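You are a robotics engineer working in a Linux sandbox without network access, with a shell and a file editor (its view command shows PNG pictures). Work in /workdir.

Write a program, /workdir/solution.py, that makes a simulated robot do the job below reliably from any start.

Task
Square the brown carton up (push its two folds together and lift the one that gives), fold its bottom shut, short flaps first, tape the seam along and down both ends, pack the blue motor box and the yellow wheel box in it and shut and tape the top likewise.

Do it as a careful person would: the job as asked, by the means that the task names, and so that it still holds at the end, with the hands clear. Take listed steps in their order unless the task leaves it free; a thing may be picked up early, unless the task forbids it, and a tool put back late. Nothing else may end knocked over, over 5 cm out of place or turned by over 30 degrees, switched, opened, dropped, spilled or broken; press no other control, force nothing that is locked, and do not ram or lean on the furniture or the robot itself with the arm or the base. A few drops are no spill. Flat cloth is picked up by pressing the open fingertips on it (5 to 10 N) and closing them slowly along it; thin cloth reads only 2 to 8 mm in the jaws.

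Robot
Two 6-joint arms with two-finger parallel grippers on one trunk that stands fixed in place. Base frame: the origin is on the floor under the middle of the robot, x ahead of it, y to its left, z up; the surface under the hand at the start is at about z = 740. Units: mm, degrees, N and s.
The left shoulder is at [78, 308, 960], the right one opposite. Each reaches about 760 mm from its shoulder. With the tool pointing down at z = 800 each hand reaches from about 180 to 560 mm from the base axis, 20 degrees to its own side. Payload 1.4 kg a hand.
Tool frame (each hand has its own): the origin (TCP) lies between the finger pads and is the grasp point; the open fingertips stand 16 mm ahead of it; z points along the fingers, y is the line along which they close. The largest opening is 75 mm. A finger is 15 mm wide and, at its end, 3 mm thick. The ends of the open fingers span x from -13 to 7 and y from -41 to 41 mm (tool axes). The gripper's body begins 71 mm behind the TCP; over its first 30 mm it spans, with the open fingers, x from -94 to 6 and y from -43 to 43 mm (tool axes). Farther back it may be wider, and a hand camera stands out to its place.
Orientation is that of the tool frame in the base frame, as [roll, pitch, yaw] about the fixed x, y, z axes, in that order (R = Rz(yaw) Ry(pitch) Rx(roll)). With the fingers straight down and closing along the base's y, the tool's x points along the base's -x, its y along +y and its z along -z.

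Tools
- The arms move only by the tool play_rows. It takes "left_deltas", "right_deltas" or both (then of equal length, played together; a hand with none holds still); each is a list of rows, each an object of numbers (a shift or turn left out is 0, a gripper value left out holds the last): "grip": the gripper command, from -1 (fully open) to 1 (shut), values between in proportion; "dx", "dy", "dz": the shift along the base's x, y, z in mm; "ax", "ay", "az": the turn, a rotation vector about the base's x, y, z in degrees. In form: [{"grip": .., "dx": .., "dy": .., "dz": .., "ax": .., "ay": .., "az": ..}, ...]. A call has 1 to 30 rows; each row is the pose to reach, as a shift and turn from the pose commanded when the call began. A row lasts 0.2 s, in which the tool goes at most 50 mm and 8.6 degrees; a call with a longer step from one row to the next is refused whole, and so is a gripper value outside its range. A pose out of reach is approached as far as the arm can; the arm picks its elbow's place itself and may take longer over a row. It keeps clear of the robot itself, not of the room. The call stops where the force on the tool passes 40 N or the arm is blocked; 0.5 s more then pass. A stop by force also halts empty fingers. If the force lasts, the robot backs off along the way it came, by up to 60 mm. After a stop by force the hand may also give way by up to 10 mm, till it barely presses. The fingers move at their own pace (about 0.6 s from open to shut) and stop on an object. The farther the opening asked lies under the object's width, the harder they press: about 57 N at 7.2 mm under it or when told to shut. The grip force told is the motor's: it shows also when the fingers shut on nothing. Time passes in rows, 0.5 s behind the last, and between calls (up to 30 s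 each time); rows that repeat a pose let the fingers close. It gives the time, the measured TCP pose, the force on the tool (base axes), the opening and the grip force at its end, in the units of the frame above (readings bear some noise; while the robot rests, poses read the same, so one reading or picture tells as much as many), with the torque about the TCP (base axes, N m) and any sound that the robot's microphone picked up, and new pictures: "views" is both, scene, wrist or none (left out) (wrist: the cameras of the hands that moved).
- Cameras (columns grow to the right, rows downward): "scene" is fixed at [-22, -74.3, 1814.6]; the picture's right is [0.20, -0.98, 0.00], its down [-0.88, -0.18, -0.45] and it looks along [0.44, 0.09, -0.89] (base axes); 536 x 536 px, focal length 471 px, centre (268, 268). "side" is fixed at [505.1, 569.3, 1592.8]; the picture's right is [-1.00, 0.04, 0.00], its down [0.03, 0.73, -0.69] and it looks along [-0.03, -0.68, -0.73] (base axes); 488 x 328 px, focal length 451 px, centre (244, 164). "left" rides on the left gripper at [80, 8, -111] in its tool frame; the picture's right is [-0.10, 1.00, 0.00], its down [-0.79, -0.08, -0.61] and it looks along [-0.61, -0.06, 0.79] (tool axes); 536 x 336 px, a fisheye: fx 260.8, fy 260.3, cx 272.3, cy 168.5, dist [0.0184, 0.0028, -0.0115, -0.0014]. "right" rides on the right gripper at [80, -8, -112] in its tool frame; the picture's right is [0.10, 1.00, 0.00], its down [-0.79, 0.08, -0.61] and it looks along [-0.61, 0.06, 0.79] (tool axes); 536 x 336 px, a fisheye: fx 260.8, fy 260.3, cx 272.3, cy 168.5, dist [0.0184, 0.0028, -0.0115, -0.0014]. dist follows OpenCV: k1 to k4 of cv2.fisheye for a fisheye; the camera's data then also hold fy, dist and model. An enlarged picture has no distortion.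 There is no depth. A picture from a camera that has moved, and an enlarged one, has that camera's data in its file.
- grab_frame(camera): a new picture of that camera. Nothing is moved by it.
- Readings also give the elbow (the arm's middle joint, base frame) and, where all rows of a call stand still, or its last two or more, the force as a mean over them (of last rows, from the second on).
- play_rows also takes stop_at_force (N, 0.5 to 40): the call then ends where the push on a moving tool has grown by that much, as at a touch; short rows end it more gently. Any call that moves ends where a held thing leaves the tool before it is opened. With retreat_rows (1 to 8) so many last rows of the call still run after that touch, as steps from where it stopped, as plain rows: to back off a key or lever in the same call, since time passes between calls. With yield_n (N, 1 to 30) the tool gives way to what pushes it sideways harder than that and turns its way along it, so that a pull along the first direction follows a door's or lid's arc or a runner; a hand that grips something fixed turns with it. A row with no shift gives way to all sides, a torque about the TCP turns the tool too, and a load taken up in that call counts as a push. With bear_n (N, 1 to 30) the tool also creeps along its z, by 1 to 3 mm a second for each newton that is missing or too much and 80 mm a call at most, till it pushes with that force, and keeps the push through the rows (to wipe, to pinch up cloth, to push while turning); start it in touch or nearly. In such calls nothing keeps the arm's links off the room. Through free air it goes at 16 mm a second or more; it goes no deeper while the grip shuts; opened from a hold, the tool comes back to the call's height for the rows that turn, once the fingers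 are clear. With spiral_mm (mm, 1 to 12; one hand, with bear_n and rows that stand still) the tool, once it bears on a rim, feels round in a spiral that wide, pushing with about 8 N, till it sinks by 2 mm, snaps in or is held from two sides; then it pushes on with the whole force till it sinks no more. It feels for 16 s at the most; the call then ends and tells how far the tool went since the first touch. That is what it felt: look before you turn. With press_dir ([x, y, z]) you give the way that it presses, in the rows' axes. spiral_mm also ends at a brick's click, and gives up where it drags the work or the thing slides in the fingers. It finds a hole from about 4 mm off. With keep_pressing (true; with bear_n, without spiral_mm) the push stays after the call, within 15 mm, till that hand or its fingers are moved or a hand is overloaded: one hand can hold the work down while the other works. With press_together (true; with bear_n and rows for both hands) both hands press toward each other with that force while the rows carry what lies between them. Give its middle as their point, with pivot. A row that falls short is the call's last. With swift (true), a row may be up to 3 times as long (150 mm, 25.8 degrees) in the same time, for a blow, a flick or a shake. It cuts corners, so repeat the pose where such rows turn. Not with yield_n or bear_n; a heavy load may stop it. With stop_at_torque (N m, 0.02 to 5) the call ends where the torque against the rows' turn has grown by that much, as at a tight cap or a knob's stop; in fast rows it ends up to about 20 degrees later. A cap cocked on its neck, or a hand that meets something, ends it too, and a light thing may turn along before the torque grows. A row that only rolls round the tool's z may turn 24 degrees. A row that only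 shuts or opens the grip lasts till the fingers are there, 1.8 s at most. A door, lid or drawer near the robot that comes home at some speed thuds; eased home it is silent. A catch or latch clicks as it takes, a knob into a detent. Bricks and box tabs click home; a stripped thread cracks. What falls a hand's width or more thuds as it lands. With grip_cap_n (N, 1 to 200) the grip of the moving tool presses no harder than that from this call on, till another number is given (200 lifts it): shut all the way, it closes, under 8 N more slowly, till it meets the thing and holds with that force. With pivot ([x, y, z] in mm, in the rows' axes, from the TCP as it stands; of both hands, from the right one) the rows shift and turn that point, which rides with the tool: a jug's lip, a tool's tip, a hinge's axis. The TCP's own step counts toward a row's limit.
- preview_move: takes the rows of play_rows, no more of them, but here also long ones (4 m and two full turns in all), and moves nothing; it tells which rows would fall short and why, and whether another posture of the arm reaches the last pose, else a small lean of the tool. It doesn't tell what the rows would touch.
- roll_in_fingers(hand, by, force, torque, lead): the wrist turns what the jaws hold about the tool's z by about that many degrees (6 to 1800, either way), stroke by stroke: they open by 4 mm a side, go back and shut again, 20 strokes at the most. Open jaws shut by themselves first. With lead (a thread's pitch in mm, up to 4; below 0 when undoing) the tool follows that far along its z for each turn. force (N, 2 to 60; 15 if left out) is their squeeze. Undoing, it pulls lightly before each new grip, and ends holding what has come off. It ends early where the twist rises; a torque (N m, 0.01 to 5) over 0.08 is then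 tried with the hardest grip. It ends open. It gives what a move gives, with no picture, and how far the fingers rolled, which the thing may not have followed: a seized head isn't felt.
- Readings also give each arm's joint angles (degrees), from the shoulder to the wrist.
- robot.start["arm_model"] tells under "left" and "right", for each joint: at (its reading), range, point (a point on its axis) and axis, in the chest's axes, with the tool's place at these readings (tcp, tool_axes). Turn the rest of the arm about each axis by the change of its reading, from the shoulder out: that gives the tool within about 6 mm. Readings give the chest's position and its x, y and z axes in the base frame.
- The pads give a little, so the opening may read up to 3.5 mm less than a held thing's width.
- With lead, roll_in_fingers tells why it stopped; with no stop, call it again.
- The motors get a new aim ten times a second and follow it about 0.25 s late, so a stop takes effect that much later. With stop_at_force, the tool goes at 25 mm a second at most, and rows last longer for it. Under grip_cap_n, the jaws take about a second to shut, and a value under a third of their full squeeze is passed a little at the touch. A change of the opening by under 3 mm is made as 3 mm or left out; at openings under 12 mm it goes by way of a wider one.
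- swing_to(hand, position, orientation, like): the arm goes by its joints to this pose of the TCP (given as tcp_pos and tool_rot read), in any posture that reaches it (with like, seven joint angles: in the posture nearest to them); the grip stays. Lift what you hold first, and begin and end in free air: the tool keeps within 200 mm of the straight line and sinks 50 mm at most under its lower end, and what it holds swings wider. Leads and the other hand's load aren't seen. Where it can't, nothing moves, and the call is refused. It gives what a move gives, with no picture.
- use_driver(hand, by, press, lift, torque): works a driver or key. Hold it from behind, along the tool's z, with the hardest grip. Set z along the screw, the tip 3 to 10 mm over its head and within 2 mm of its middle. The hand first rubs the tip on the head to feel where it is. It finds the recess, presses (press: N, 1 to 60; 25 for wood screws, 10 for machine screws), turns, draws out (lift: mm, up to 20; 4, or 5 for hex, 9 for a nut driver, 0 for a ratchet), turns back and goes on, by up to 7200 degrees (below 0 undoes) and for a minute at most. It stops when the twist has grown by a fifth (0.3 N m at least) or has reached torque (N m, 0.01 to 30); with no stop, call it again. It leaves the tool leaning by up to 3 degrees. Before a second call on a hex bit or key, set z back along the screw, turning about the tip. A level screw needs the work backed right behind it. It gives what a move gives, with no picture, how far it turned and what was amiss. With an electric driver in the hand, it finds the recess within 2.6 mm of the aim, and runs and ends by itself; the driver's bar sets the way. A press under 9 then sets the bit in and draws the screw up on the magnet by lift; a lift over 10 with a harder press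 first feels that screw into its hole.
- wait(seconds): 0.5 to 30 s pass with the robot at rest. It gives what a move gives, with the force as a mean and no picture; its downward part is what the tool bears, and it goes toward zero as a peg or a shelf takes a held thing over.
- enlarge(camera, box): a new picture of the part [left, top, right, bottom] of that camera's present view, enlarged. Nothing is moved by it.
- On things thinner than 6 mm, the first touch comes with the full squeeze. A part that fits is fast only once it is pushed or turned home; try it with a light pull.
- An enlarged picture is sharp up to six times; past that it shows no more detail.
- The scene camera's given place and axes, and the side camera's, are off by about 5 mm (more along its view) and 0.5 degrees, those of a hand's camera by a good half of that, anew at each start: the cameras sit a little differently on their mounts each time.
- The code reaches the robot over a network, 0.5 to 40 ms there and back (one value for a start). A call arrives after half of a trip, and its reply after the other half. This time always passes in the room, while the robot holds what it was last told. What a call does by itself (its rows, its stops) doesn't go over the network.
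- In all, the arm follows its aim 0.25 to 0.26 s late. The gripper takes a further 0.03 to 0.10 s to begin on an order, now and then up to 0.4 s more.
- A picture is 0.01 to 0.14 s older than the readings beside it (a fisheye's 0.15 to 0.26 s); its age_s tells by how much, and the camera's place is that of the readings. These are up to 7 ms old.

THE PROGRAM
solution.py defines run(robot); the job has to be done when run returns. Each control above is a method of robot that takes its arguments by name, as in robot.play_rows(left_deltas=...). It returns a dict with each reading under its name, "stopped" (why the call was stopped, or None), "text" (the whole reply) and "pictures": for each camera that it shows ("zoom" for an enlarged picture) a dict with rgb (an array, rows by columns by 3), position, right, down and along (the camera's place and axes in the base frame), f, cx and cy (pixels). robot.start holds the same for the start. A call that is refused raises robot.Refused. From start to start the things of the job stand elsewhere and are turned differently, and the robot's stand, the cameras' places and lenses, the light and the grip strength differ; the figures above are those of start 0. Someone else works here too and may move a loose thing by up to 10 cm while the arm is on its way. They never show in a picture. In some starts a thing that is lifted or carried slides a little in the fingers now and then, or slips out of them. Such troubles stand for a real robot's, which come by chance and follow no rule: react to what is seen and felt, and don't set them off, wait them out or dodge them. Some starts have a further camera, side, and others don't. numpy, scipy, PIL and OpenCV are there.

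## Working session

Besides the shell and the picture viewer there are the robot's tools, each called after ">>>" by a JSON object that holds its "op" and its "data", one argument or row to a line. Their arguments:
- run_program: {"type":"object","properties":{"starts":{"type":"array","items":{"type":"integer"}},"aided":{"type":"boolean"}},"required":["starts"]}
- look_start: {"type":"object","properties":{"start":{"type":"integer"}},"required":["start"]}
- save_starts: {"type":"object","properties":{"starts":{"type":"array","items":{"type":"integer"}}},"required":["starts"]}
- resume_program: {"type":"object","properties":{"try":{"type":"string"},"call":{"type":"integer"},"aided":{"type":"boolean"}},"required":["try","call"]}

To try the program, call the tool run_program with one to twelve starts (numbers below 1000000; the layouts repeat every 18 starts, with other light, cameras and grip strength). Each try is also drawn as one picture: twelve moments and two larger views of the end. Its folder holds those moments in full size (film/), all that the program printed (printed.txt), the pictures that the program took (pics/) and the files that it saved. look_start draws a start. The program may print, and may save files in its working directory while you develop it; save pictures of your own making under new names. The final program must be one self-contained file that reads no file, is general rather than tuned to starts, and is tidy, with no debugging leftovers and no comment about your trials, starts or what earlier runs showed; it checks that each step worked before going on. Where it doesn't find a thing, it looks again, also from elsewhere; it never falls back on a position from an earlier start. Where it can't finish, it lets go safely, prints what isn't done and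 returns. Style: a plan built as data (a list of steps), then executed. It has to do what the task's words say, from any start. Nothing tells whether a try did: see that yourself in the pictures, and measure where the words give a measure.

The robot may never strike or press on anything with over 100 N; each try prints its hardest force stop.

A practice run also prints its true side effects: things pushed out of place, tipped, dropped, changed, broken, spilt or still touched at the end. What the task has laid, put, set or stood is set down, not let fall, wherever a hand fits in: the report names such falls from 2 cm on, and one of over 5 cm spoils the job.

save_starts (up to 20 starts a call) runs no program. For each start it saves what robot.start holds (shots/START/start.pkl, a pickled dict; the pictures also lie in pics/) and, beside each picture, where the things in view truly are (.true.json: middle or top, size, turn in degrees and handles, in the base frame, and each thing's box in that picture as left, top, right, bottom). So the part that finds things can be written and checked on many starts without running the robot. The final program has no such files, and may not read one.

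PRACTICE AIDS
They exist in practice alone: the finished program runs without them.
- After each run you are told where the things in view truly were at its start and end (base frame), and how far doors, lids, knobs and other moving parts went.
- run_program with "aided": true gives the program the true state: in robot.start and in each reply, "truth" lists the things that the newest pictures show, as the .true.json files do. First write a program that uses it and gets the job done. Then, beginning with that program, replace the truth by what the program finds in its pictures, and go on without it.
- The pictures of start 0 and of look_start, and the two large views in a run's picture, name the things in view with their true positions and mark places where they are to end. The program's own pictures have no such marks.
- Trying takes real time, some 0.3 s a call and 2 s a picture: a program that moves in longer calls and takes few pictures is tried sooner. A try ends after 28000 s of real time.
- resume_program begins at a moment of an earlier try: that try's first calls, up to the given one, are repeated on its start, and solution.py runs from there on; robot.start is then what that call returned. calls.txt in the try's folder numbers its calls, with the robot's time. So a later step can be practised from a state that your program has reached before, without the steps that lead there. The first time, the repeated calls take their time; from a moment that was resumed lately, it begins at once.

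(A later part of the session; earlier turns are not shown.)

```bash
cd /workdir && cat src/65_places.py && diff /tmp/src_2340/60_strokes.py /tmp/src_0100/60_strokes.py | head -120
```

```text
# ------------------------------------------------------------------------------------------- places
# Where the work is done, chosen so that both arms reach it and have room.

def radius(hand, at):
    return size((at - MOUNT[hand]) * FLAT)


def outline(solids):
    """Points all over the floor plan of some blocks."""
    spread = np.array([(x, y, 0) for x in np.linspace(-1, 1, 7) for y in np.linspace(-1, 1, 5)])
    return np.vstack([centre + (spread * half) @ R.T for centre, R, half in solids])


def elbow_room(sleeve):
    """The patch of table that squaring the carton up takes."""
    return block(sleeve.at(-HALF_WIDE), sleeve.yaw, 2 * (HALF_LONG + HALF_WIDE + 65), sleeve.BREADTH + 40, 300)


def work_patches(work, upright):
    """The patches of table that turning the carton and holding it by its ends take."""
    return [block(work + UP * TABLE, yaw, 440, 185, 300) for yaw in (0, 45, 90, 135)] \
        + [block(upright.at(), upright.yaw, 480, 230, 300)]


def in_the_way(thing, solids):
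    return distance(outline(thing.bulk()), solids).min() < 0


def cramped(room, bench, spots):
    """A cost for standing the carton too near the table's edge, the leaflet or the robot."""
    return 0.06 * over(135, bench.inset(spots)) + 0.3 * over(170, distance(spots + TABLE * UP, bench.board.bulk())) \
        + 0.1 * over(210, distance(spots + 900 * UP, room))


def work_place(room, bench):
    """The centre at which the carton is to stand, its yaw for taping, and the hold on the gun."""
    spots = lattice(vec(450, -70, 0), 150, 12)
    rough = cramped(room, bench, spots) + 0.004 * over(radius('left', spots), 510) + 0.01 * over(radius('right', spots), 465)
    options = []
    for k in np.flatnonzero(rough < rough.min() + 50):
        for skew, hold in itertools.product((-14, -7, 0, 7), HOLDS):
            yaw = bearing(MOUNT['left'] - spots[k]) + skew
            cost = rough[k] + hold.cost + 0.05 * skew ** 2 + 3 * tape_stroke(room, Carton(spots[k], yaw, 'top'), hold).cost
            options.append((cost, k, yaw, hold))

    def whole_cost(option):
        cost, k, yaw, hold = option
        bottom, top = (Carton(spots[k], yaw, end) for end in RIM)
        return cost + 3 * tape_stroke(room, bottom, hold).cost + sum(stroke.cost for stroke in steady_strokes(room, top)) \
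            + total({hand: long_stroke(room, top, hand) for hand in SIDE}) + hold_stroke(room, top).cost

    _, k, yaw, hold = min(sorted(options)[:40:2], key=whole_cost)
    return spots[k], yaw, hold


def packing_place(room, bench, work, hand):
    """The nearest place to the work place at which a hand reaches into the carton."""
    spots = lattice(work, 200, 8)
    return spots[np.argmin(size(spots - work) + 0.2 * over(radius(hand, spots), 455) + cramped(room, bench, spots))]


def opening_place(room, bench, work, flat, boxes):
    """Where the flat carton is to lie while it is squared up and lifted."""
    options = []
    for centre in lattice(work + vec(0, 60, 0), 180, 15):
        for skew in (-8, -4, 0, 4):
            sleeve = flat._replace(centre=centre, yaw=square_yaw(centre) + skew)
            left, right = sleeve.corner(1, 0), sleeve.corner(-1, 1)
            cost = 0.1 * skew ** 2 + 0.0004 * size(centre - work) ** 2 + 0.0002 * size(centre - flat.centre) ** 2 \
                + 0.05 * over(60, bench.inset(left)) + 0.05 * over(105, bench.inset(centre)) \
                + 0.01 * over(radius('left', left), 590) + 0.02 * over(330, radius('right', right)) \
                + 0.01 * over(390, centre[0]) + 0.15 * shortfall(distance(outline(sleeve.bulk()), room).min() - 8, 22) \
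                + 0.02 * over(110, distance(right + 40 * UP, room)) \
                + 25 * sum(in_the_way(box, [elbow_room(sleeve)]) for box in boxes)
            options.append((cost, len(options), sleeve))
    return min((cost + anvil_stroke(room, sleeve).cost + raise_stroke(room, sleeve).cost
                + total(stand_strokes(room, sleeve._replace(angle=90), squarely(work, 'bottom'))), k, sleeve)
               for cost, k, sleeve in sorted(options)[:60:4])[2]


def gun_place(room, bench, work, gun, hold):
    """A place near the gun's own at which it lies so that the right hand can pick it up for taping."""
    options = []
    for hub in lattice(gun.place(HUB), 160, 40):
        for skew in (65, 80, 95, 110):
            yaw = bearing(hub - MOUNT['right']) + skew
            goal = Gun(hub - turn(UP * yaw) @ HUB, yaw)
            way = outline([solid for pose in between(gun, goal) for solid in pose.bulk()])
            cost = 0.0004 * size(hub - gun.place(HUB) * FLAT) ** 2 + 0.002 * (yaw - gun.yaw) ** 2 \
                + 0.05 * over(90, bench.margin(hub)) + 0.1 * over(25, distance(way, room).min()) \
                + 0.02 * over(240, size((outline(goal.bulk()) - work) * FLAT).min()) \
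                + 0.01 * over(290, radius('right', goal.place(hold.grip))) + 0.01 * over(radius('right', hub), 430)
            options.append((cost, len(options), goal))
    options = [(cost + gun_stroke(room, goal, hold).cost, k, goal) for cost, k, goal in sorted(options)[:60]]
    return min((cost + drag_stroke(room, gun, goal).cost, k, goal) for cost, k, goal in sorted(options)[:8])[2]


def packing_grips(room, carton, hand, box, first):
    """The holds with which a box can be lowered into the carton, each with its stroke."""
    grips = [Grip(hand, 0, pitch, offset) for pitch in (0, -8, 8, 16) for offset in (0, -14, 14)]
    options = [(grip, pack_stroke(room, carton, box, grip, first)) for grip in grips]
    return [(grip, stroke) for grip, stroke in options if stroke.margin > -3]


def best_packing(room, box, options):
    """The best of these holds for the box as it lies: its cost, the hold, and its two strokes."""
    plans = [(grip, grasp_stroke(room, box, grip), pack) for held, pack in options
             for grip in (held, held._replace(flip=180))]
    return min(((grip.cost + grasp.cost + pack.cost, grip, grasp, pack) for grip, grasp, pack in plans
                if grasp.margin > 4), key=lambda plan: plan[0], default=None)


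def free_spots(room, bench):
    spots = lattice(vec(350, -100, 0), 750, 25)
    return spots[(bench.margin(spots) > 55) & (distance(spots + UP * (TABLE + 5), room) > 65)]


def waiting_cost(room, bench, needed, hand, spots):
    """How ill spots suit a box that waits to be packed by a hand."""
    low = spots + UP * (TABLE + 25)
    return 0.01 * over(radius(hand, spots), 430) + 0.02 * over(260, radius(hand, spots)) \
        + 150 * (distance(low, needed) < 55) + 0.02 * over(90, np.maximum(distance(low, needed), 55)) \
        + 0.02 * over(100, distance(low, room)) + 0.02 * over(170, distance(low, TRUNK)) \
        + 0.02 * over(80, bench.margin(spots))


def grasps(room, box, hand):
    """The best few holds that a hand has on a box, each with its cost."""
    grips = [Grip(hand, flip, pitch, offset, *skew) for flip in (0, 180)
             for pitch in (-63, -59, *range(-54, 55, 9), 59, 63) for offset in ((0,) if abs(pitch) < 50 else (0, -24, 24))
             for skew in ((0, 0), (14, 0), (-14, 0), (0, 14), (0, -14))]
    strokes = ((grip, grasp_stroke(room, box, grip)) for grip in grips)
    return sorted((grip.cost + stroke.cost, grip) for grip, stroke in strokes if stroke.margin > 4)[:3]


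def hops(room, box, hand, spots, costs, packer):
    """Ways for a hand to move a box to one of some spots: cost, hold and goal, the best first."""
    plans = []
    for cost, grip in grasps(room, box, hand):
        for k in np.argsort(costs + 0.1 * over(radius(hand, spots), 450 + 4 * abs(grip.pitch)))[:32:2]:
            for skew in range(0, 360, 20):
                goal = box._replace(centre=spots[k], yaw=bearing(spots[k] - MOUNT[packer]) + skew)
                lay = grasp_stroke(room, goal, grip)
                if lay.margin > 4:
                    plans.append((costs[k] + cost + lay.cost + 30 * sin(skew) ** 2, grip, goal))
    return sorted(plans, key=lambda plan: plan[0])


def best_hop(room, bench, carton, box, needed, packer, packings):
    """The move that takes a box off the needed patches to where the packing hand can pack it. If only the other
    hand reaches the box, that one hands it over, on the table or on the flat carton."""
    flat = isinstance(carton, Sleeve)
    spots = free_spots(room + carton.bulk(), bench)
    spots = spots[size(spots - box.centre) > 40]
    room = room if flat else room + carton.bulk()
    plans = hops(room, box, packer, spots, waiting_cost(room, bench, needed, packer, spots)
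                 + 0.01 * size(spots - box.centre), packer)
    fitting = (plan for plan in plans[:150] if not in_the_way(plan[2], needed) and best_packing(room, plan[2], packings))
    if not plans:
        spots = np.vstack([spots] + [carton.at(along, across, carton.thickness(along) - 2 - TABLE) for along in
                                     range(-230, 61, 29) for across in range(-75, 76, 25) if flat])
        plans = hops(room, box, OTHER[packer], spots, 0.003 * over(radius(packer, spots), 450) + spots[:, 2], packer)
        fitting = (plan for plan in plans[:40:4] if grasps(room, plan[2], packer))
    return next(itertools.chain(fitting, plans), None)


116,117c116,117
<     moves = [(25, 60, 0, 0), (16, 22, 0, 0), (14, 3, 0, 10), (14, 3, 0.4 * force, 12), (14, 3, 0.75 * force, 14),
<              (14, 3, 0.75 * force, 14), (14, 3, 0.75 * force, 14), (14, 3, 2, 8), (35, 12, 0, 0), (100, 70, 0, 0)]
---
>     moves = [(25, 60, 0, 0), (16, 22, 0, 0), (14, 3, 0, 10), (14, 3, 0.4 * force, 12), (14, 3, 0.75 * force, 13),
>              (14, 3, 0.75 * force, 13), (14, 3, 0.75 * force, 13), (14, 3, 2, 8), (35, 12, 0, 0), (100, 70, 0, 0)]
152c152,153
<         at = pose.centre + offset * np.cross(inward, UP) - (half + CARD + 3 + gap) * inward + UP * (pose.rim - 25 + rise)
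---
>         at = pose.centre + offset * np.cross(inward, UP) - (half + CARD + 3 + gap) * inward \
>             + UP * (TABLE + pose.push_height + rise)
163c164,170
<                 for wall, offset in ((90, 60), (90 - 90 * way, 92))), key=total)
---
>                 for wall, offset in ((90, 60), (90 - 90 * way, 92)) if (wall + 90) % 360 in carton.faces), key=total)
> 
> 
> def shoved(carton, goal):
>     """The wall on which a push brings the carton nearest to a goal, and the carton after that push."""
>     gain, wall = max((dot(goal.centre - carton.centre, heading(carton.yaw + wall)), wall) for wall in carton.faces)
>     return wall, carton._replace(centre=carton.centre + gain * heading(carton.yaw + wall))
168,171c175,176
<     gains = {wall: dot(goal.centre - carton.centre, heading(carton.yaw + wall)) for wall in range(0, 360, 90)}
<     wall = max(gains, key=gains.get)
<     poses = between(carton, carton._replace(centre=carton.centre + gains[wall] * heading(carton.yaw + wall)))
<     return min(({hand: push_stroke(room, hand, poses, wall, 0)} for hand in SIDE), key=total)
---
>     wall, goal = shoved(carton, goal)
>     return min(({hand: push_stroke(room, hand, between(carton, goal), wall, 0)} for hand in SIDE), key=total)
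174c179
< def pinch_strokes(room, pin, yaw, top, goal, goal_yaw, force):
---
> def pinch_strokes(room, pin, yaw, top, goal, goal_yaw, force, swing=0):
176,189c181,189
<     over to the goal and let go."""
<     moves = [(pin + 40 * UP, yaw, 45, 0), (pin, yaw, 18, 0), (pin, yaw, 0, 0), (pin, yaw, 0, force),
<              (pin + (top - pin[2]) / 3 * UP, yaw, 0, force), (pin * FLAT + top * UP, yaw, 0, force),
<              (goal * FLAT + top * UP, goal_yaw, 0, force), (goal, goal_yaw, 0, force), (goal, goal_yaw, 0, 0),
<              (goal, goal_yaw, 20, 0), (goal + 30 * UP, goal_yaw, 50, 0)]
<     strokes = {}
<     for hand, side in SIDE.items():
<         stroke = aim(hand, [Station(at + side * (HALF_LONG + CARD + 2 + gap) * heading(way),
<                                     axes(-side * heading(way), -heading(way - 90)), -side * push * heading(way))
<                             for at, way, gap, push in moves], room, lean=(14, 14, 120), rounds=14)
<         R = chain(hand, stroke.q[2]).R
<         leading = R @ (np.clip(-side * heading(yaw) @ R / 0.08, -1, 1) * vec(5, 3, 0) + 4 * UP)
<         strokes[hand] = stroke._replace(q=moved(hand, stroke.q, heading(yaw) * dot(leading, heading(yaw)) - leading))
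<     return strokes
---
>     over to the goal and let go. They spin with the carton's swing, which their friction would else brake."""
>     moves = [(pin + 40 * UP, yaw, 45, 0, 0), (pin, yaw, 18, 0, 0), (pin, yaw, 0, 0, 0), (pin, yaw, 0, force, 0),
>              (pin + (top - pin[2]) / 3 * UP, yaw, 0, force, 0.28), (pin * FLAT + top * UP, yaw, 0, force, 0.85),
>              (goal * FLAT + top * UP, goal_yaw, 0, force, 1), (goal, goal_yaw, 0, force, 1), (goal, goal_yaw, 0, 0, 1),
>              (goal, goal_yaw, 20, 0, 1), (goal + 30 * UP, goal_yaw, 50, 0, 1)]
>     return {hand: aim(hand, [Station(at + side * (HALF_LONG + CARD + 2 + gap) * heading(way),
>                                      axes(-side * heading(way), -heading(way - 90)), -side * push * heading(way),
>                                      spin=-side * swing * share) for at, way, gap, push, share in moves],
>                       room, lean=(16, 16, 120), drift=vec(1, 1, not swing), rounds=14) for hand, side in SIDE.items()}
193,195c193,195
<     """Held between two finger tips, the standing carton slides to its goal."""
<     height = carton.rim - TABLE - (10 if carton.end == 'top' else 35)
<     return pinch_strokes(room, carton.at(0, 0, height), carton.yaw, TABLE + height, goal.at(0, 0, height), goal.yaw, 5)
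---
>     """Held between two finger tips, the carton slides to its goal."""
>     pin, end = (pose.at(0, 0, carton.pinch_height) for pose in (carton, goal))
>     return pinch_strokes(room, pin, carton.yaw, pin[2], end, goal.yaw, 5)
201c201
<     return pinch_strokes(room, pin, sleeve.yaw, 960, goal.at(0, -8, 175), goal.yaw, 4)
---
>     return pinch_strokes(room, pin, sleeve.yaw, 962, goal.at(0, -8, 175), goal.yaw, 4, 95)
205,206c205,210
<     """Held under its middle, the standing carton swings right round."""
<     return pinch_strokes(room, carton.at(0, -15, 96), carton.yaw, 900, goal.at(0, 10, 95), goal.yaw, 5)
---
>     """Held under its middle, the standing carton swings right round. The wrists spin along as far as they can."""
>     for swing in (175, 130, 80, 0):
>         strokes = pinch_strokes(room, carton.at(0, -15, 96), carton.yaw, 900, goal.at(0, 10, 95), goal.yaw, 4.5, swing)
>         if tightest(strokes) > 4:
>             break
>     return strokes
227c231
<             at = hinge + reach * mix(UP, inward, angle) - (CARD + gap) * normal - 18 * carton.across
---
>             at = hinge + reach * mix(UP, inward, angle) - (CARD + gap) * normal - 18 * carton.sideways
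229c233
<             R = axes(mix(mix(-UP, inward, tilt), carton.across, pitch), -carton.across)
---
>             R = axes(mix(mix(-UP, inward, tilt), carton.sideways, pitch), -carton.sideways)
291,292c295,296
< TAPE_CUT = [(124, -62, 180, 5, 322, 0, 12), (124, -62, 180, 5, 336, 0, 12), (124, -62, 180, 0, 336, 0, 12),
<             (150, -50, 180, 0, 332, 0, 12), (160, 20, 180, 0, 330, 0, 12)]
---
> TAPE_CUT = [(124, -62, 180, 5, 322, 0, 12), (124, -62, 180, 5, 336, 0, 12), (124, -62, 180, 0, 330, 0, 12),
>             (135, -62, 180, 0, 320, 0, 12), (158, -55, 180, 0, 322, 0, 12), (165, 20, 180, 0, 324, 0, 12)]
317c321
<     moves = [(gun, 70, 50), (gun, 18, 50), (gun, -4, 50)] + [(pose, 1, 27) for pose in path] + [(goal, 70, 50)]
---
>     moves = [(gun, 70, 50), (gun, 18, 50), (gun, -4, 50)] + [(pose, 1, BOSS_WIDTH) for pose in path] + [(goal, 70, 50)]
322c326
<                room, 0 * UP, lean=(0, 0, 110), drift=0, rounds=6)
---
>                room, 0 * UP, lean=(0, 15, 110), drift=0, rounds=8)
```

```bash
cd /workdir && sed -n 196,203p /tmp/src_0100/60_strokes.py && grep -n "pinch_height" -A2 /tmp/src_0100/50_things.py | head -12; sed -n 278,299p src/70_job.py; cat dev/ed.py; cat dev/mk2.sh; cat src/55_sight.py
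```

```text
def stand_strokes(room, sleeve, goal):
    """Held off its middle, the lying carton swings round so that its bottom end is up."""
    pin = (sleeve.corner(1, 0) + sleeve.corner(-1, 1)) / 2 - 39 * sleeve.across
    return pinch_strokes(room, pin, sleeve.yaw, 962, goal.at(0, -8, 175), goal.yaw, 4, 95)


32:    faces, push_height, pinch_height = (0, 180), 40, HALF_WIDE
33-
34-    @staticmethod
--
73:    def pinch_height(self):
74-        return self.rim - TABLE - (10 if self.end == 'top' else 35)
75-

    def hop(self, name, needed):
        def plan(box):
            return best_hop(self.room(box), self.bench, self.carton, box, needed, self.packer, self.packings[name])

        _, grip, goal = self.take_box(name, plan)
        self.log('hop', name, tuple(grip), goal.centre[:2], round(goal.yaw))  #dev
        lay = grasp_stroke(self.room(), goal, grip).q
        self.loads[grip.hand] = self.loads[grip.hand]._replace(down=lay[:1:-1], out=lay[1::-1])
        self.set_down(grip.hand)
        self.boxes[name] = self.spot(name, goal, grip.hand)
        self.withdraw([grip.hand])

    def take_box(self, name, plan):
        """Picks a box up by the plan that is made for it; its second part is the hold."""
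        for _ in range(6):
            box = self.boxes[name]
            chosen = plan(box)
            if chosen is None:
                self.nudge(name)
                continue
            grip = chosen[1]
def sub(p,*pairs):
    p='/workdir/'+p; s=open(p).read()
    for a,b in zip(pairs[::2],pairs[1::2]):
        assert s.count(a)==1,(p,a,s.count(a)); s=s.replace(a,b)
    open(p,'w').write(s)
def cut(p,a,b,new):
    p='/workdir/'+p; s=open(p).read(); assert s.count(a)==1,(a,s.count(a)); i=s.index(a); j=s.index(b,i+1) if b else len(s); open(p,'w').write(s[:i]+new+s[j:])
#!/bin/bash
# mk2.sh EXP [RUN CALL]: solution.py = src/*.py + dev/head.py + dev/EXP.py
cd /workdir
python3 - <<Q > /tmp/cams.py
import pickle,json,glob,os
state=None; call=int('0$3'); cams={}
if '$2':
    d=glob.glob('runs/$2*')[0]; i=int(d.split('start')[1])
    state=[e for e in json.load(open(d+'/state.json')) if e[0]==call][-1][1]
    for c in ('scene','side'):
        for f in sorted(glob.glob(d+f'/pics/*{c}.json'))[:1]+glob.glob(f'shots/{i}/pics/*{c}.json')[:1]:
            cams.setdefault(c,json.load(open(f)))
print('CAMS={')
for c,p in cams.items():
    print(repr(c),':dict(',','.join(f"{k}=np.array({p[k]})" for k in ('position','right','down','along')),f",f={p['f']},cx={p['cx']},cy={p['cy']},hw={(int(2*p['cy']),int(2*p['cx']))}),")
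print('}')
print('BASE=',call); print('STATE=',state)
Q
cat src/*.py /tmp/cams.py dev/head.py > solution.py
if [ -f dev/$1.py ]; then cat dev/$1.py >> solution.py; else echo "def run(robot): Dev(robot).steps($1)" >> solution.py; fi
# -------------------------------------------------------------------------------------------- sight

# Range of hues, and the strength of colour at which a paint begins.
PAINTS = {'card': (-72, -38, 0.2), 'print': (-72, -38, 0.13), 'red': (-28, 20, 0.45),
          'yellow': (-105, -70, 0.3), 'blue': (100, 160, 0.28)}


def project(camera, points):
    """Pixels of points in a camera's picture."""
    x, y, z = (dot(points - camera['position'], np.asarray(camera[axis])) for axis in ('right', 'down', 'along'))
    scale = 1 / np.maximum(z, 1e-3)
    if camera.get('model') == 'fisheye':
        off = np.hypot(x, y) + 1e-9
        angle = np.minimum(np.arctan2(off, z), 1.45)
        scale = angle * np.polyval([*camera['dist'][::-1], 1], angle ** 2) / off
    return np.stack([camera['cx'] + camera['f'] * x * scale,
                     camera['cy'] + camera.get('fy', camera['f']) * y * scale], -1) - 0.5


def draw(canvas, pixels, value=1):
    """Fills the convex outline of some pixels."""
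    cv2.fillConvexPoly(canvas, cv2.convexHull((np.clip(pixels, -5000, 5000) * 16).astype(np.int32)), value, shift=4)


class Picture:
    """A camera's picture as hue and strength of colour, with the convex parts that hide some of it."""

    def __init__(self, camera, screens):
        self.camera, self.screens = camera, screens
        rgb = cv2.GaussianBlur(camera['rgb'].astype(np.float32), (0, 0), 0.6)
        light = np.log(rgb + 2)
        tint = light[..., [0, 2]] - light[..., 1:2]
        grey = (np.abs(tint).max(-1) < 0.16) & (rgb[..., 1] > 50) & (rgb.max(-1) < 250)
        if grey.any():
            tint -= np.median(tint[grey], 0)
        hidden = np.zeros(rgb.shape[:2], np.uint8)
        for part in screens:
            if size(part.mean(0) - camera['position']) < 45:
                continue
            if len(part) == 8:
                part = np.linspace(part[:, None], part[None], 9).reshape(-1, 3)
            part = part[dot(unit(part - camera['position']), camera['along']) > 0.2]
            if len(part) > 2:
                draw(hidden, project(camera, part))
        self.layers = np.dstack([tint, rgb.max(-1), (1 - hidden) * (rgb.max(-1) > 14)]).astype(np.float32)

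    def sample(self, points):
        """Two tints, brightness, and whether the sight is free, for rows of points."""
        pixels = project(self.camera, points).astype(np.float32)
        return cv2.remap(self.layers, pixels[..., 0], pixels[..., 1], cv2.INTER_LINEAR)


def evidence(layers, paint):
    """1 where a paint is, -1 where it is not, and 0 where that cannot be seen."""
    low, high, least = PAINTS[paint]
    hue, bright = atan2(layers[..., 1], layers[..., 0]), layers[..., 2]
    found = np.clip((size(layers[..., :2]) / least - 0.6) / 0.8, 0, 1) * (hue > low) * (hue < high) * (bright > 22)
    return (found - (1 - found) * layers[..., 3] * (bright > 45)).astype(np.float32)


def shifted(points, pivot, moves):
    """Points after each of some moves, which are a shift along x and y and a turn about a pivot."""
    return (points - pivot) @ turn(-moves[:, 2:] * UP) + pivot + (moves * FLAT)[:, None]


def after(thing, move):
    return thing._replace(centre=thing.centre + move * FLAT, yaw=thing.yaw + move[2])


def same_place(a, b, shift=8, angle=3):
    return size(a.centre - b.centre) < shift and abs(a.yaw - b.yaw) < angle


def extent(thing):
    """The middle of a thing's shape, and how far the shape reaches from there."""
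    points = np.vstack(thing.parts())
    middle = (points.min(0) + points.max(0)) / 2
    return middle, size(points - middle).max()


class View:
    """The part of a picture around a point, as evidence for a paint. What speaks against the paint counts
    less far from it, where something unknown may be in the way. If the bench is given, paint that is seen
    beyond the table's edge or on the leaflet counts less too, and the colour of card not at all."""
    PIXELS = 220

    def __init__(self, picture, centre, span, paint, bench=None):
        eye, n = picture.camera['position'], self.PIXELS
        R = axes(centre - eye, picture.camera['right'])
        self.camera = dict(position=eye, right=R[:, 0], down=R[:, 1], along=R[:, 2], cx=n / 2, cy=n / 2,
                           f=n * max(size(centre - eye) / span, 0.4))
        steps = (np.arange(n) + 0.5 - n / 2) / self.camera['f']
        rays = R[:, 2] + steps[None, :, None] * R[:, 0] + steps[:, None, None] * R[:, 1]
        found = evidence(picture.sample(eye + rays), paint)
        away = cv2.distanceTransform((found < 0.5).astype(np.uint8), cv2.DIST_L2, 3)
        self.evidence = np.where(found < 0, found * (0.35 + 0.65 * np.exp(-away / 12)), found)
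        self.known = np.abs(found)
        if bench:
            beyond = bench.margin(eye + rays * (TABLE - eye[2]) / np.minimum(rays[..., 2:], -0.01)) < 0
            self.evidence[(beyond | bench.board.meets(eye, rays) & (paint == 'card')) & (found > 0)] *= 0.25 * (paint != 'card')

    def cover(self, outlines):
        canvas = np.zeros((self.PIXELS, self.PIXELS), np.uint8)
        for pixels in outlines:
            draw(canvas, pixels)
        return canvas

    def under(self, parts):
        """The evidence for and against a shape, that for its paint close round it, and the share of it that is seen."""
        cover = self.cover(project(self.camera, part) for part in parts)
        inside, round_it = self.evidence[cover > 0], self.evidence[cv2.dilate(cover, np.ones((25, 25))) > cover]
        return vec(inside[inside > 0].sum(), -inside[inside < 0].sum(), round_it[round_it > 0].sum(),
                   self.known[cover > 0].sum() / (cover.sum() + 1))

    def scores(self, parts, pivot, moves):
        """The evidence under a shape for each of some shifts and turns of it."""
        cuts = np.cumsum([len(part) for part in parts])[:-1]
        covers = (self.cover(np.split(pixels, cuts)) for pixels in project(self.camera, shifted(np.vstack(parts), pivot, moves)))
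        return np.array([cv2.mean(self.evidence, cover)[0] * cv2.countNonZero(cover) for cover in covers])


def views_of(pictures, thing, margin=20, bench=None):
    """The views that show the most of a thing's place, and of a margin round it."""
    middle, reach = extent(thing)
    views = [View(picture, middle, 2.1 * reach + 2 * margin, thing.paint, bench) for picture in pictures
             if size(middle - picture.camera['position']) > reach + 20]
    return sorted(views, key=lambda view: -view.known.mean() * (0.5 - view.camera['along'][2]))[:3]


class Match(namedtuple('Match', 'thing score seen share', defaults=(0, 0, 0))):
    """How well a thing fits: the share of it that the best view shows, and how far shape and paint coincide."""

    @property
    def likely(self):
        return self.seen > 0.1 and self.share > 0.6

    @property
    def good(self):
        return self.share > 0.72 and self.seen > (0.4 if self.thing.paint == 'card' else 0.55 if self.share > 0.88 else 0.7)


def fit(views, thing, spread=(8, 8, 3), starts=((0, 0, 0),), rounds=10):
    """Shifts and turns a thing till its shape covers the most of its paint."""
    if not views:
        return Match(thing)
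    parts = thing.parts()
    thing = after(thing, search(lambda moves: -sum(view.scores(parts, thing.centre, moves) for view in views),
                                starts, vec(*spread), rounds, crowd=40))
    found = np.array([view.under(thing.parts()) for view in views])
    paint, lack, spill, _ = found.sum(0)
    return Match(thing, paint - lack, found[:, 3].max(), paint / (paint + lack + spill + 1))


def locate(pictures, thing, stray=110, turns=(-24, -12, 0, 12, 24), bench=None):
    """A thing that should be near the place where it was last known."""
    match = fit(views_of(pictures, thing, bench=bench), thing)
    if not (match.good and match.share > 0.88 and size(match.thing.centre - thing.centre) < 12):
        middle, reach = extent(thing)
        lever, step = (thing.centre - middle) * FLAT, min(0.5 * reach, 44)
        starts = [shift + turn(UP * yaw) @ lever - lever + yaw * UP for yaw in turns
                  for shift in lattice(0 * UP, step * round(stray / step), step)]
        thing = fit(views_of(pictures, thing, stray, bench), thing, (step / 2, step / 2, 8), starts).thing
        match = fit(views_of(pictures, thing, bench=bench), thing)
    return match


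def choose(pictures, things):
    """That one of some things which the pictures show near its place, in the shape that fits best."""
    def shaped(thing):
        if len(thing.shapes()) == 1:
            return thing
        views = views_of(pictures, thing, 110)
        return max((fit(views, shape, (20, 20, 8), lattice(0 * UP, 80, 40), rounds=8) for shape in thing.shapes()),
                   key=lambda match: match.score).thing

    return max((locate(pictures, shaped(thing)) for thing in things), key=lambda match: (match.good, match.share))


def seek(pictures, bench, thing, turns):
    """The best match for a thing anywhere on the table."""
    middle, reach = extent(thing)
    s, t = np.meshgrid(np.arange(-576, 577, 6.0), np.arange(-276, 277, 6.0))
    table = bench.at(s[..., None], t[..., None], middle[2] - TABLE)
    found = np.array([evidence(picture.sample(table), thing.paint) for picture in pictures])
    found = np.where(found < 0, 0.2 * found, found).sum(0) / (np.abs(found).sum(0) + 0.5)
    core, surround = (cv2.GaussianBlur(found, (0, 0), k * min(reach / 18, 10)) for k in (1, 3))
    blobs = core - np.maximum(surround, 0)
    matches = []
    while len(matches) < 3 and blobs.max() > 0.05 and not any(match.good for match in matches):
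        spot = table.reshape(-1, 3)[blobs.argmax()]
        blobs[size(table - spot) < reach] = -1
        matches.append(locate(pictures, after(thing, (spot - middle) * FLAT), 0.45 * reach, turns, bench))
    return max(matches, key=lambda match: (match.good, match.likely, match.share), default=Match(thing))


def flap_angles(views, carton, kind):
    """For each of two flaps, the angles at which it fits the carton's outline about as well as at the best one."""
    angles, ranges = np.arange(0, 96, 5), []
    for side in (1, -1):
        others = [corners(solid) for key, solid in carton.flaps().items() if key != (kind, side)] + [carton.body()]
        scores = np.array([sum(view.under(others + [corners(carton.flap(kind, side, angle))]) @ (1, -1, 0, 0) for view in views)
                           for angle in angles])
        ranges.append(angles[scores > scores.max() - 40][[0, -1]])
    return np.array(ranges)


def tape_contrast(pictures, carton, spots):
    """For spots on the carton's middle line: how much more orange it is there than on either side."""
    contrast, body = np.zeros(len(spots)), carton.bulk()
    for picture in pictures:
        layers = picture.sample(spots[:, None] + np.arange(-70, 71, 2)[:, None] * carton.across)
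        facing = distance(spots + 40 * unit(picture.camera['position'] - spots), body) > 10
        clear = facing[:, None] & (layers[..., 3] > 0.9) & (evidence(layers, 'print') > 0.5)
        orange = np.where(clear, layers[..., :2] @ (0.43, -0.9), np.nan)
        for k in range(27, 44):
            sides = np.maximum(orange[:, k - 24:k - 16].mean(1), orange[:, k + 17:k + 25].mean(1))
            contrast = np.fmax(contrast, orange[:, k - 7:k + 8].mean(1) - sides)
    return contrast


# The leaflet's eight drawings: from the middle of its foot to the right and up, half width, half height.
DRAWINGS = vec((-148, 200, 41, 36), (-50, 210, 44, 48), (49, 217, 40, 42), (150, 215, 46, 38),
               (-150, 73, 44, 38), (-51, 74, 45, 28), (50, 74, 45, 28), (150, 66, 45, 33))


def find_board(picture):
    """The leaflet, by the pattern of its drawings, and how well that matches."""
    board = Board(0 * UP, 90)

    def pattern(step):
        spots = np.array([(x, y) for x in np.arange(-205, 206, step) for y in np.arange(5, 300, step)])
        drawn = (np.abs(spots[:, None] - DRAWINGS[:, :2]) < DRAWINGS[:, 2:]).all(-1).any(-1)
        points, weights = board.spot(*spots.T), (drawn - drawn.mean()) / len(spots)

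        def cost(moves):
            return -evidence(picture.sample(shifted(points, board.centre, moves)), 'print') @ weights
        return cost

    coarse, fine = pattern(20.5), pattern(8.2)
    grid = np.array([[(x, y, yaw) for x in range(200, 900, 25) for y in range(-650, 651, 25)] for yaw in range(-75, 76, 7)])
    costs = np.concatenate([coarse(moves) for moves in grid])
    move = search(fine, grid.reshape(-1, 3)[np.argsort(costs)[:40]], vec(12, 12, 3), crowd=50)
    return after(board, move), -fine(move[None])[0]


def find_bench(pictures, board):
    """The table on which the leaflet stands, by the step in brightness at its front edge and its ends."""
    usual = Bench(board.at(0, -85) * FLAT, board.yaw, board)
    front, side = np.linspace(-560, 560, 57), np.linspace(-270, 230, 26)
    inner, outer = ([usual.at(s, -Bench.DEPTH / 2 - out) for s in front]
                    + [usual.at(end * (Bench.LENGTH / 2 + out), s) for end in (1, -1) for s in side] for out in (-9, 9))

    def cost(moves):
        steps = 0
        for picture, weight in pictures:
            a, b = (picture.sample(shifted(np.array(points), usual.centre, moves)) for points in (inner, outer))
            step = np.log((a[..., 2] + 5) / (b[..., 2] + 5)) + size(b[..., :2]) - size(a[..., :2])
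            steps = steps + weight * (np.clip(step, -0.1, 0.4) * np.minimum(a[..., 3], b[..., 3])).sum(-1)
        return (dot(moves * FLAT, usual.along) / 100) ** 2 + (dot(moves * FLAT, usual.across) / 50) ** 2 \
            + (moves[:, 2] / 4) ** 2 - steps

    grid = np.array([s * usual.along + t * usual.across + yaw * UP for s in range(-120, 121, 15)
                     for t in range(-75, 76, 15) for yaw in (-4, -2, 0, 2, 4)])
    return after(usual, search(cost, grid, vec(6, 6, 0.7), rounds=6, crowd=40))
```

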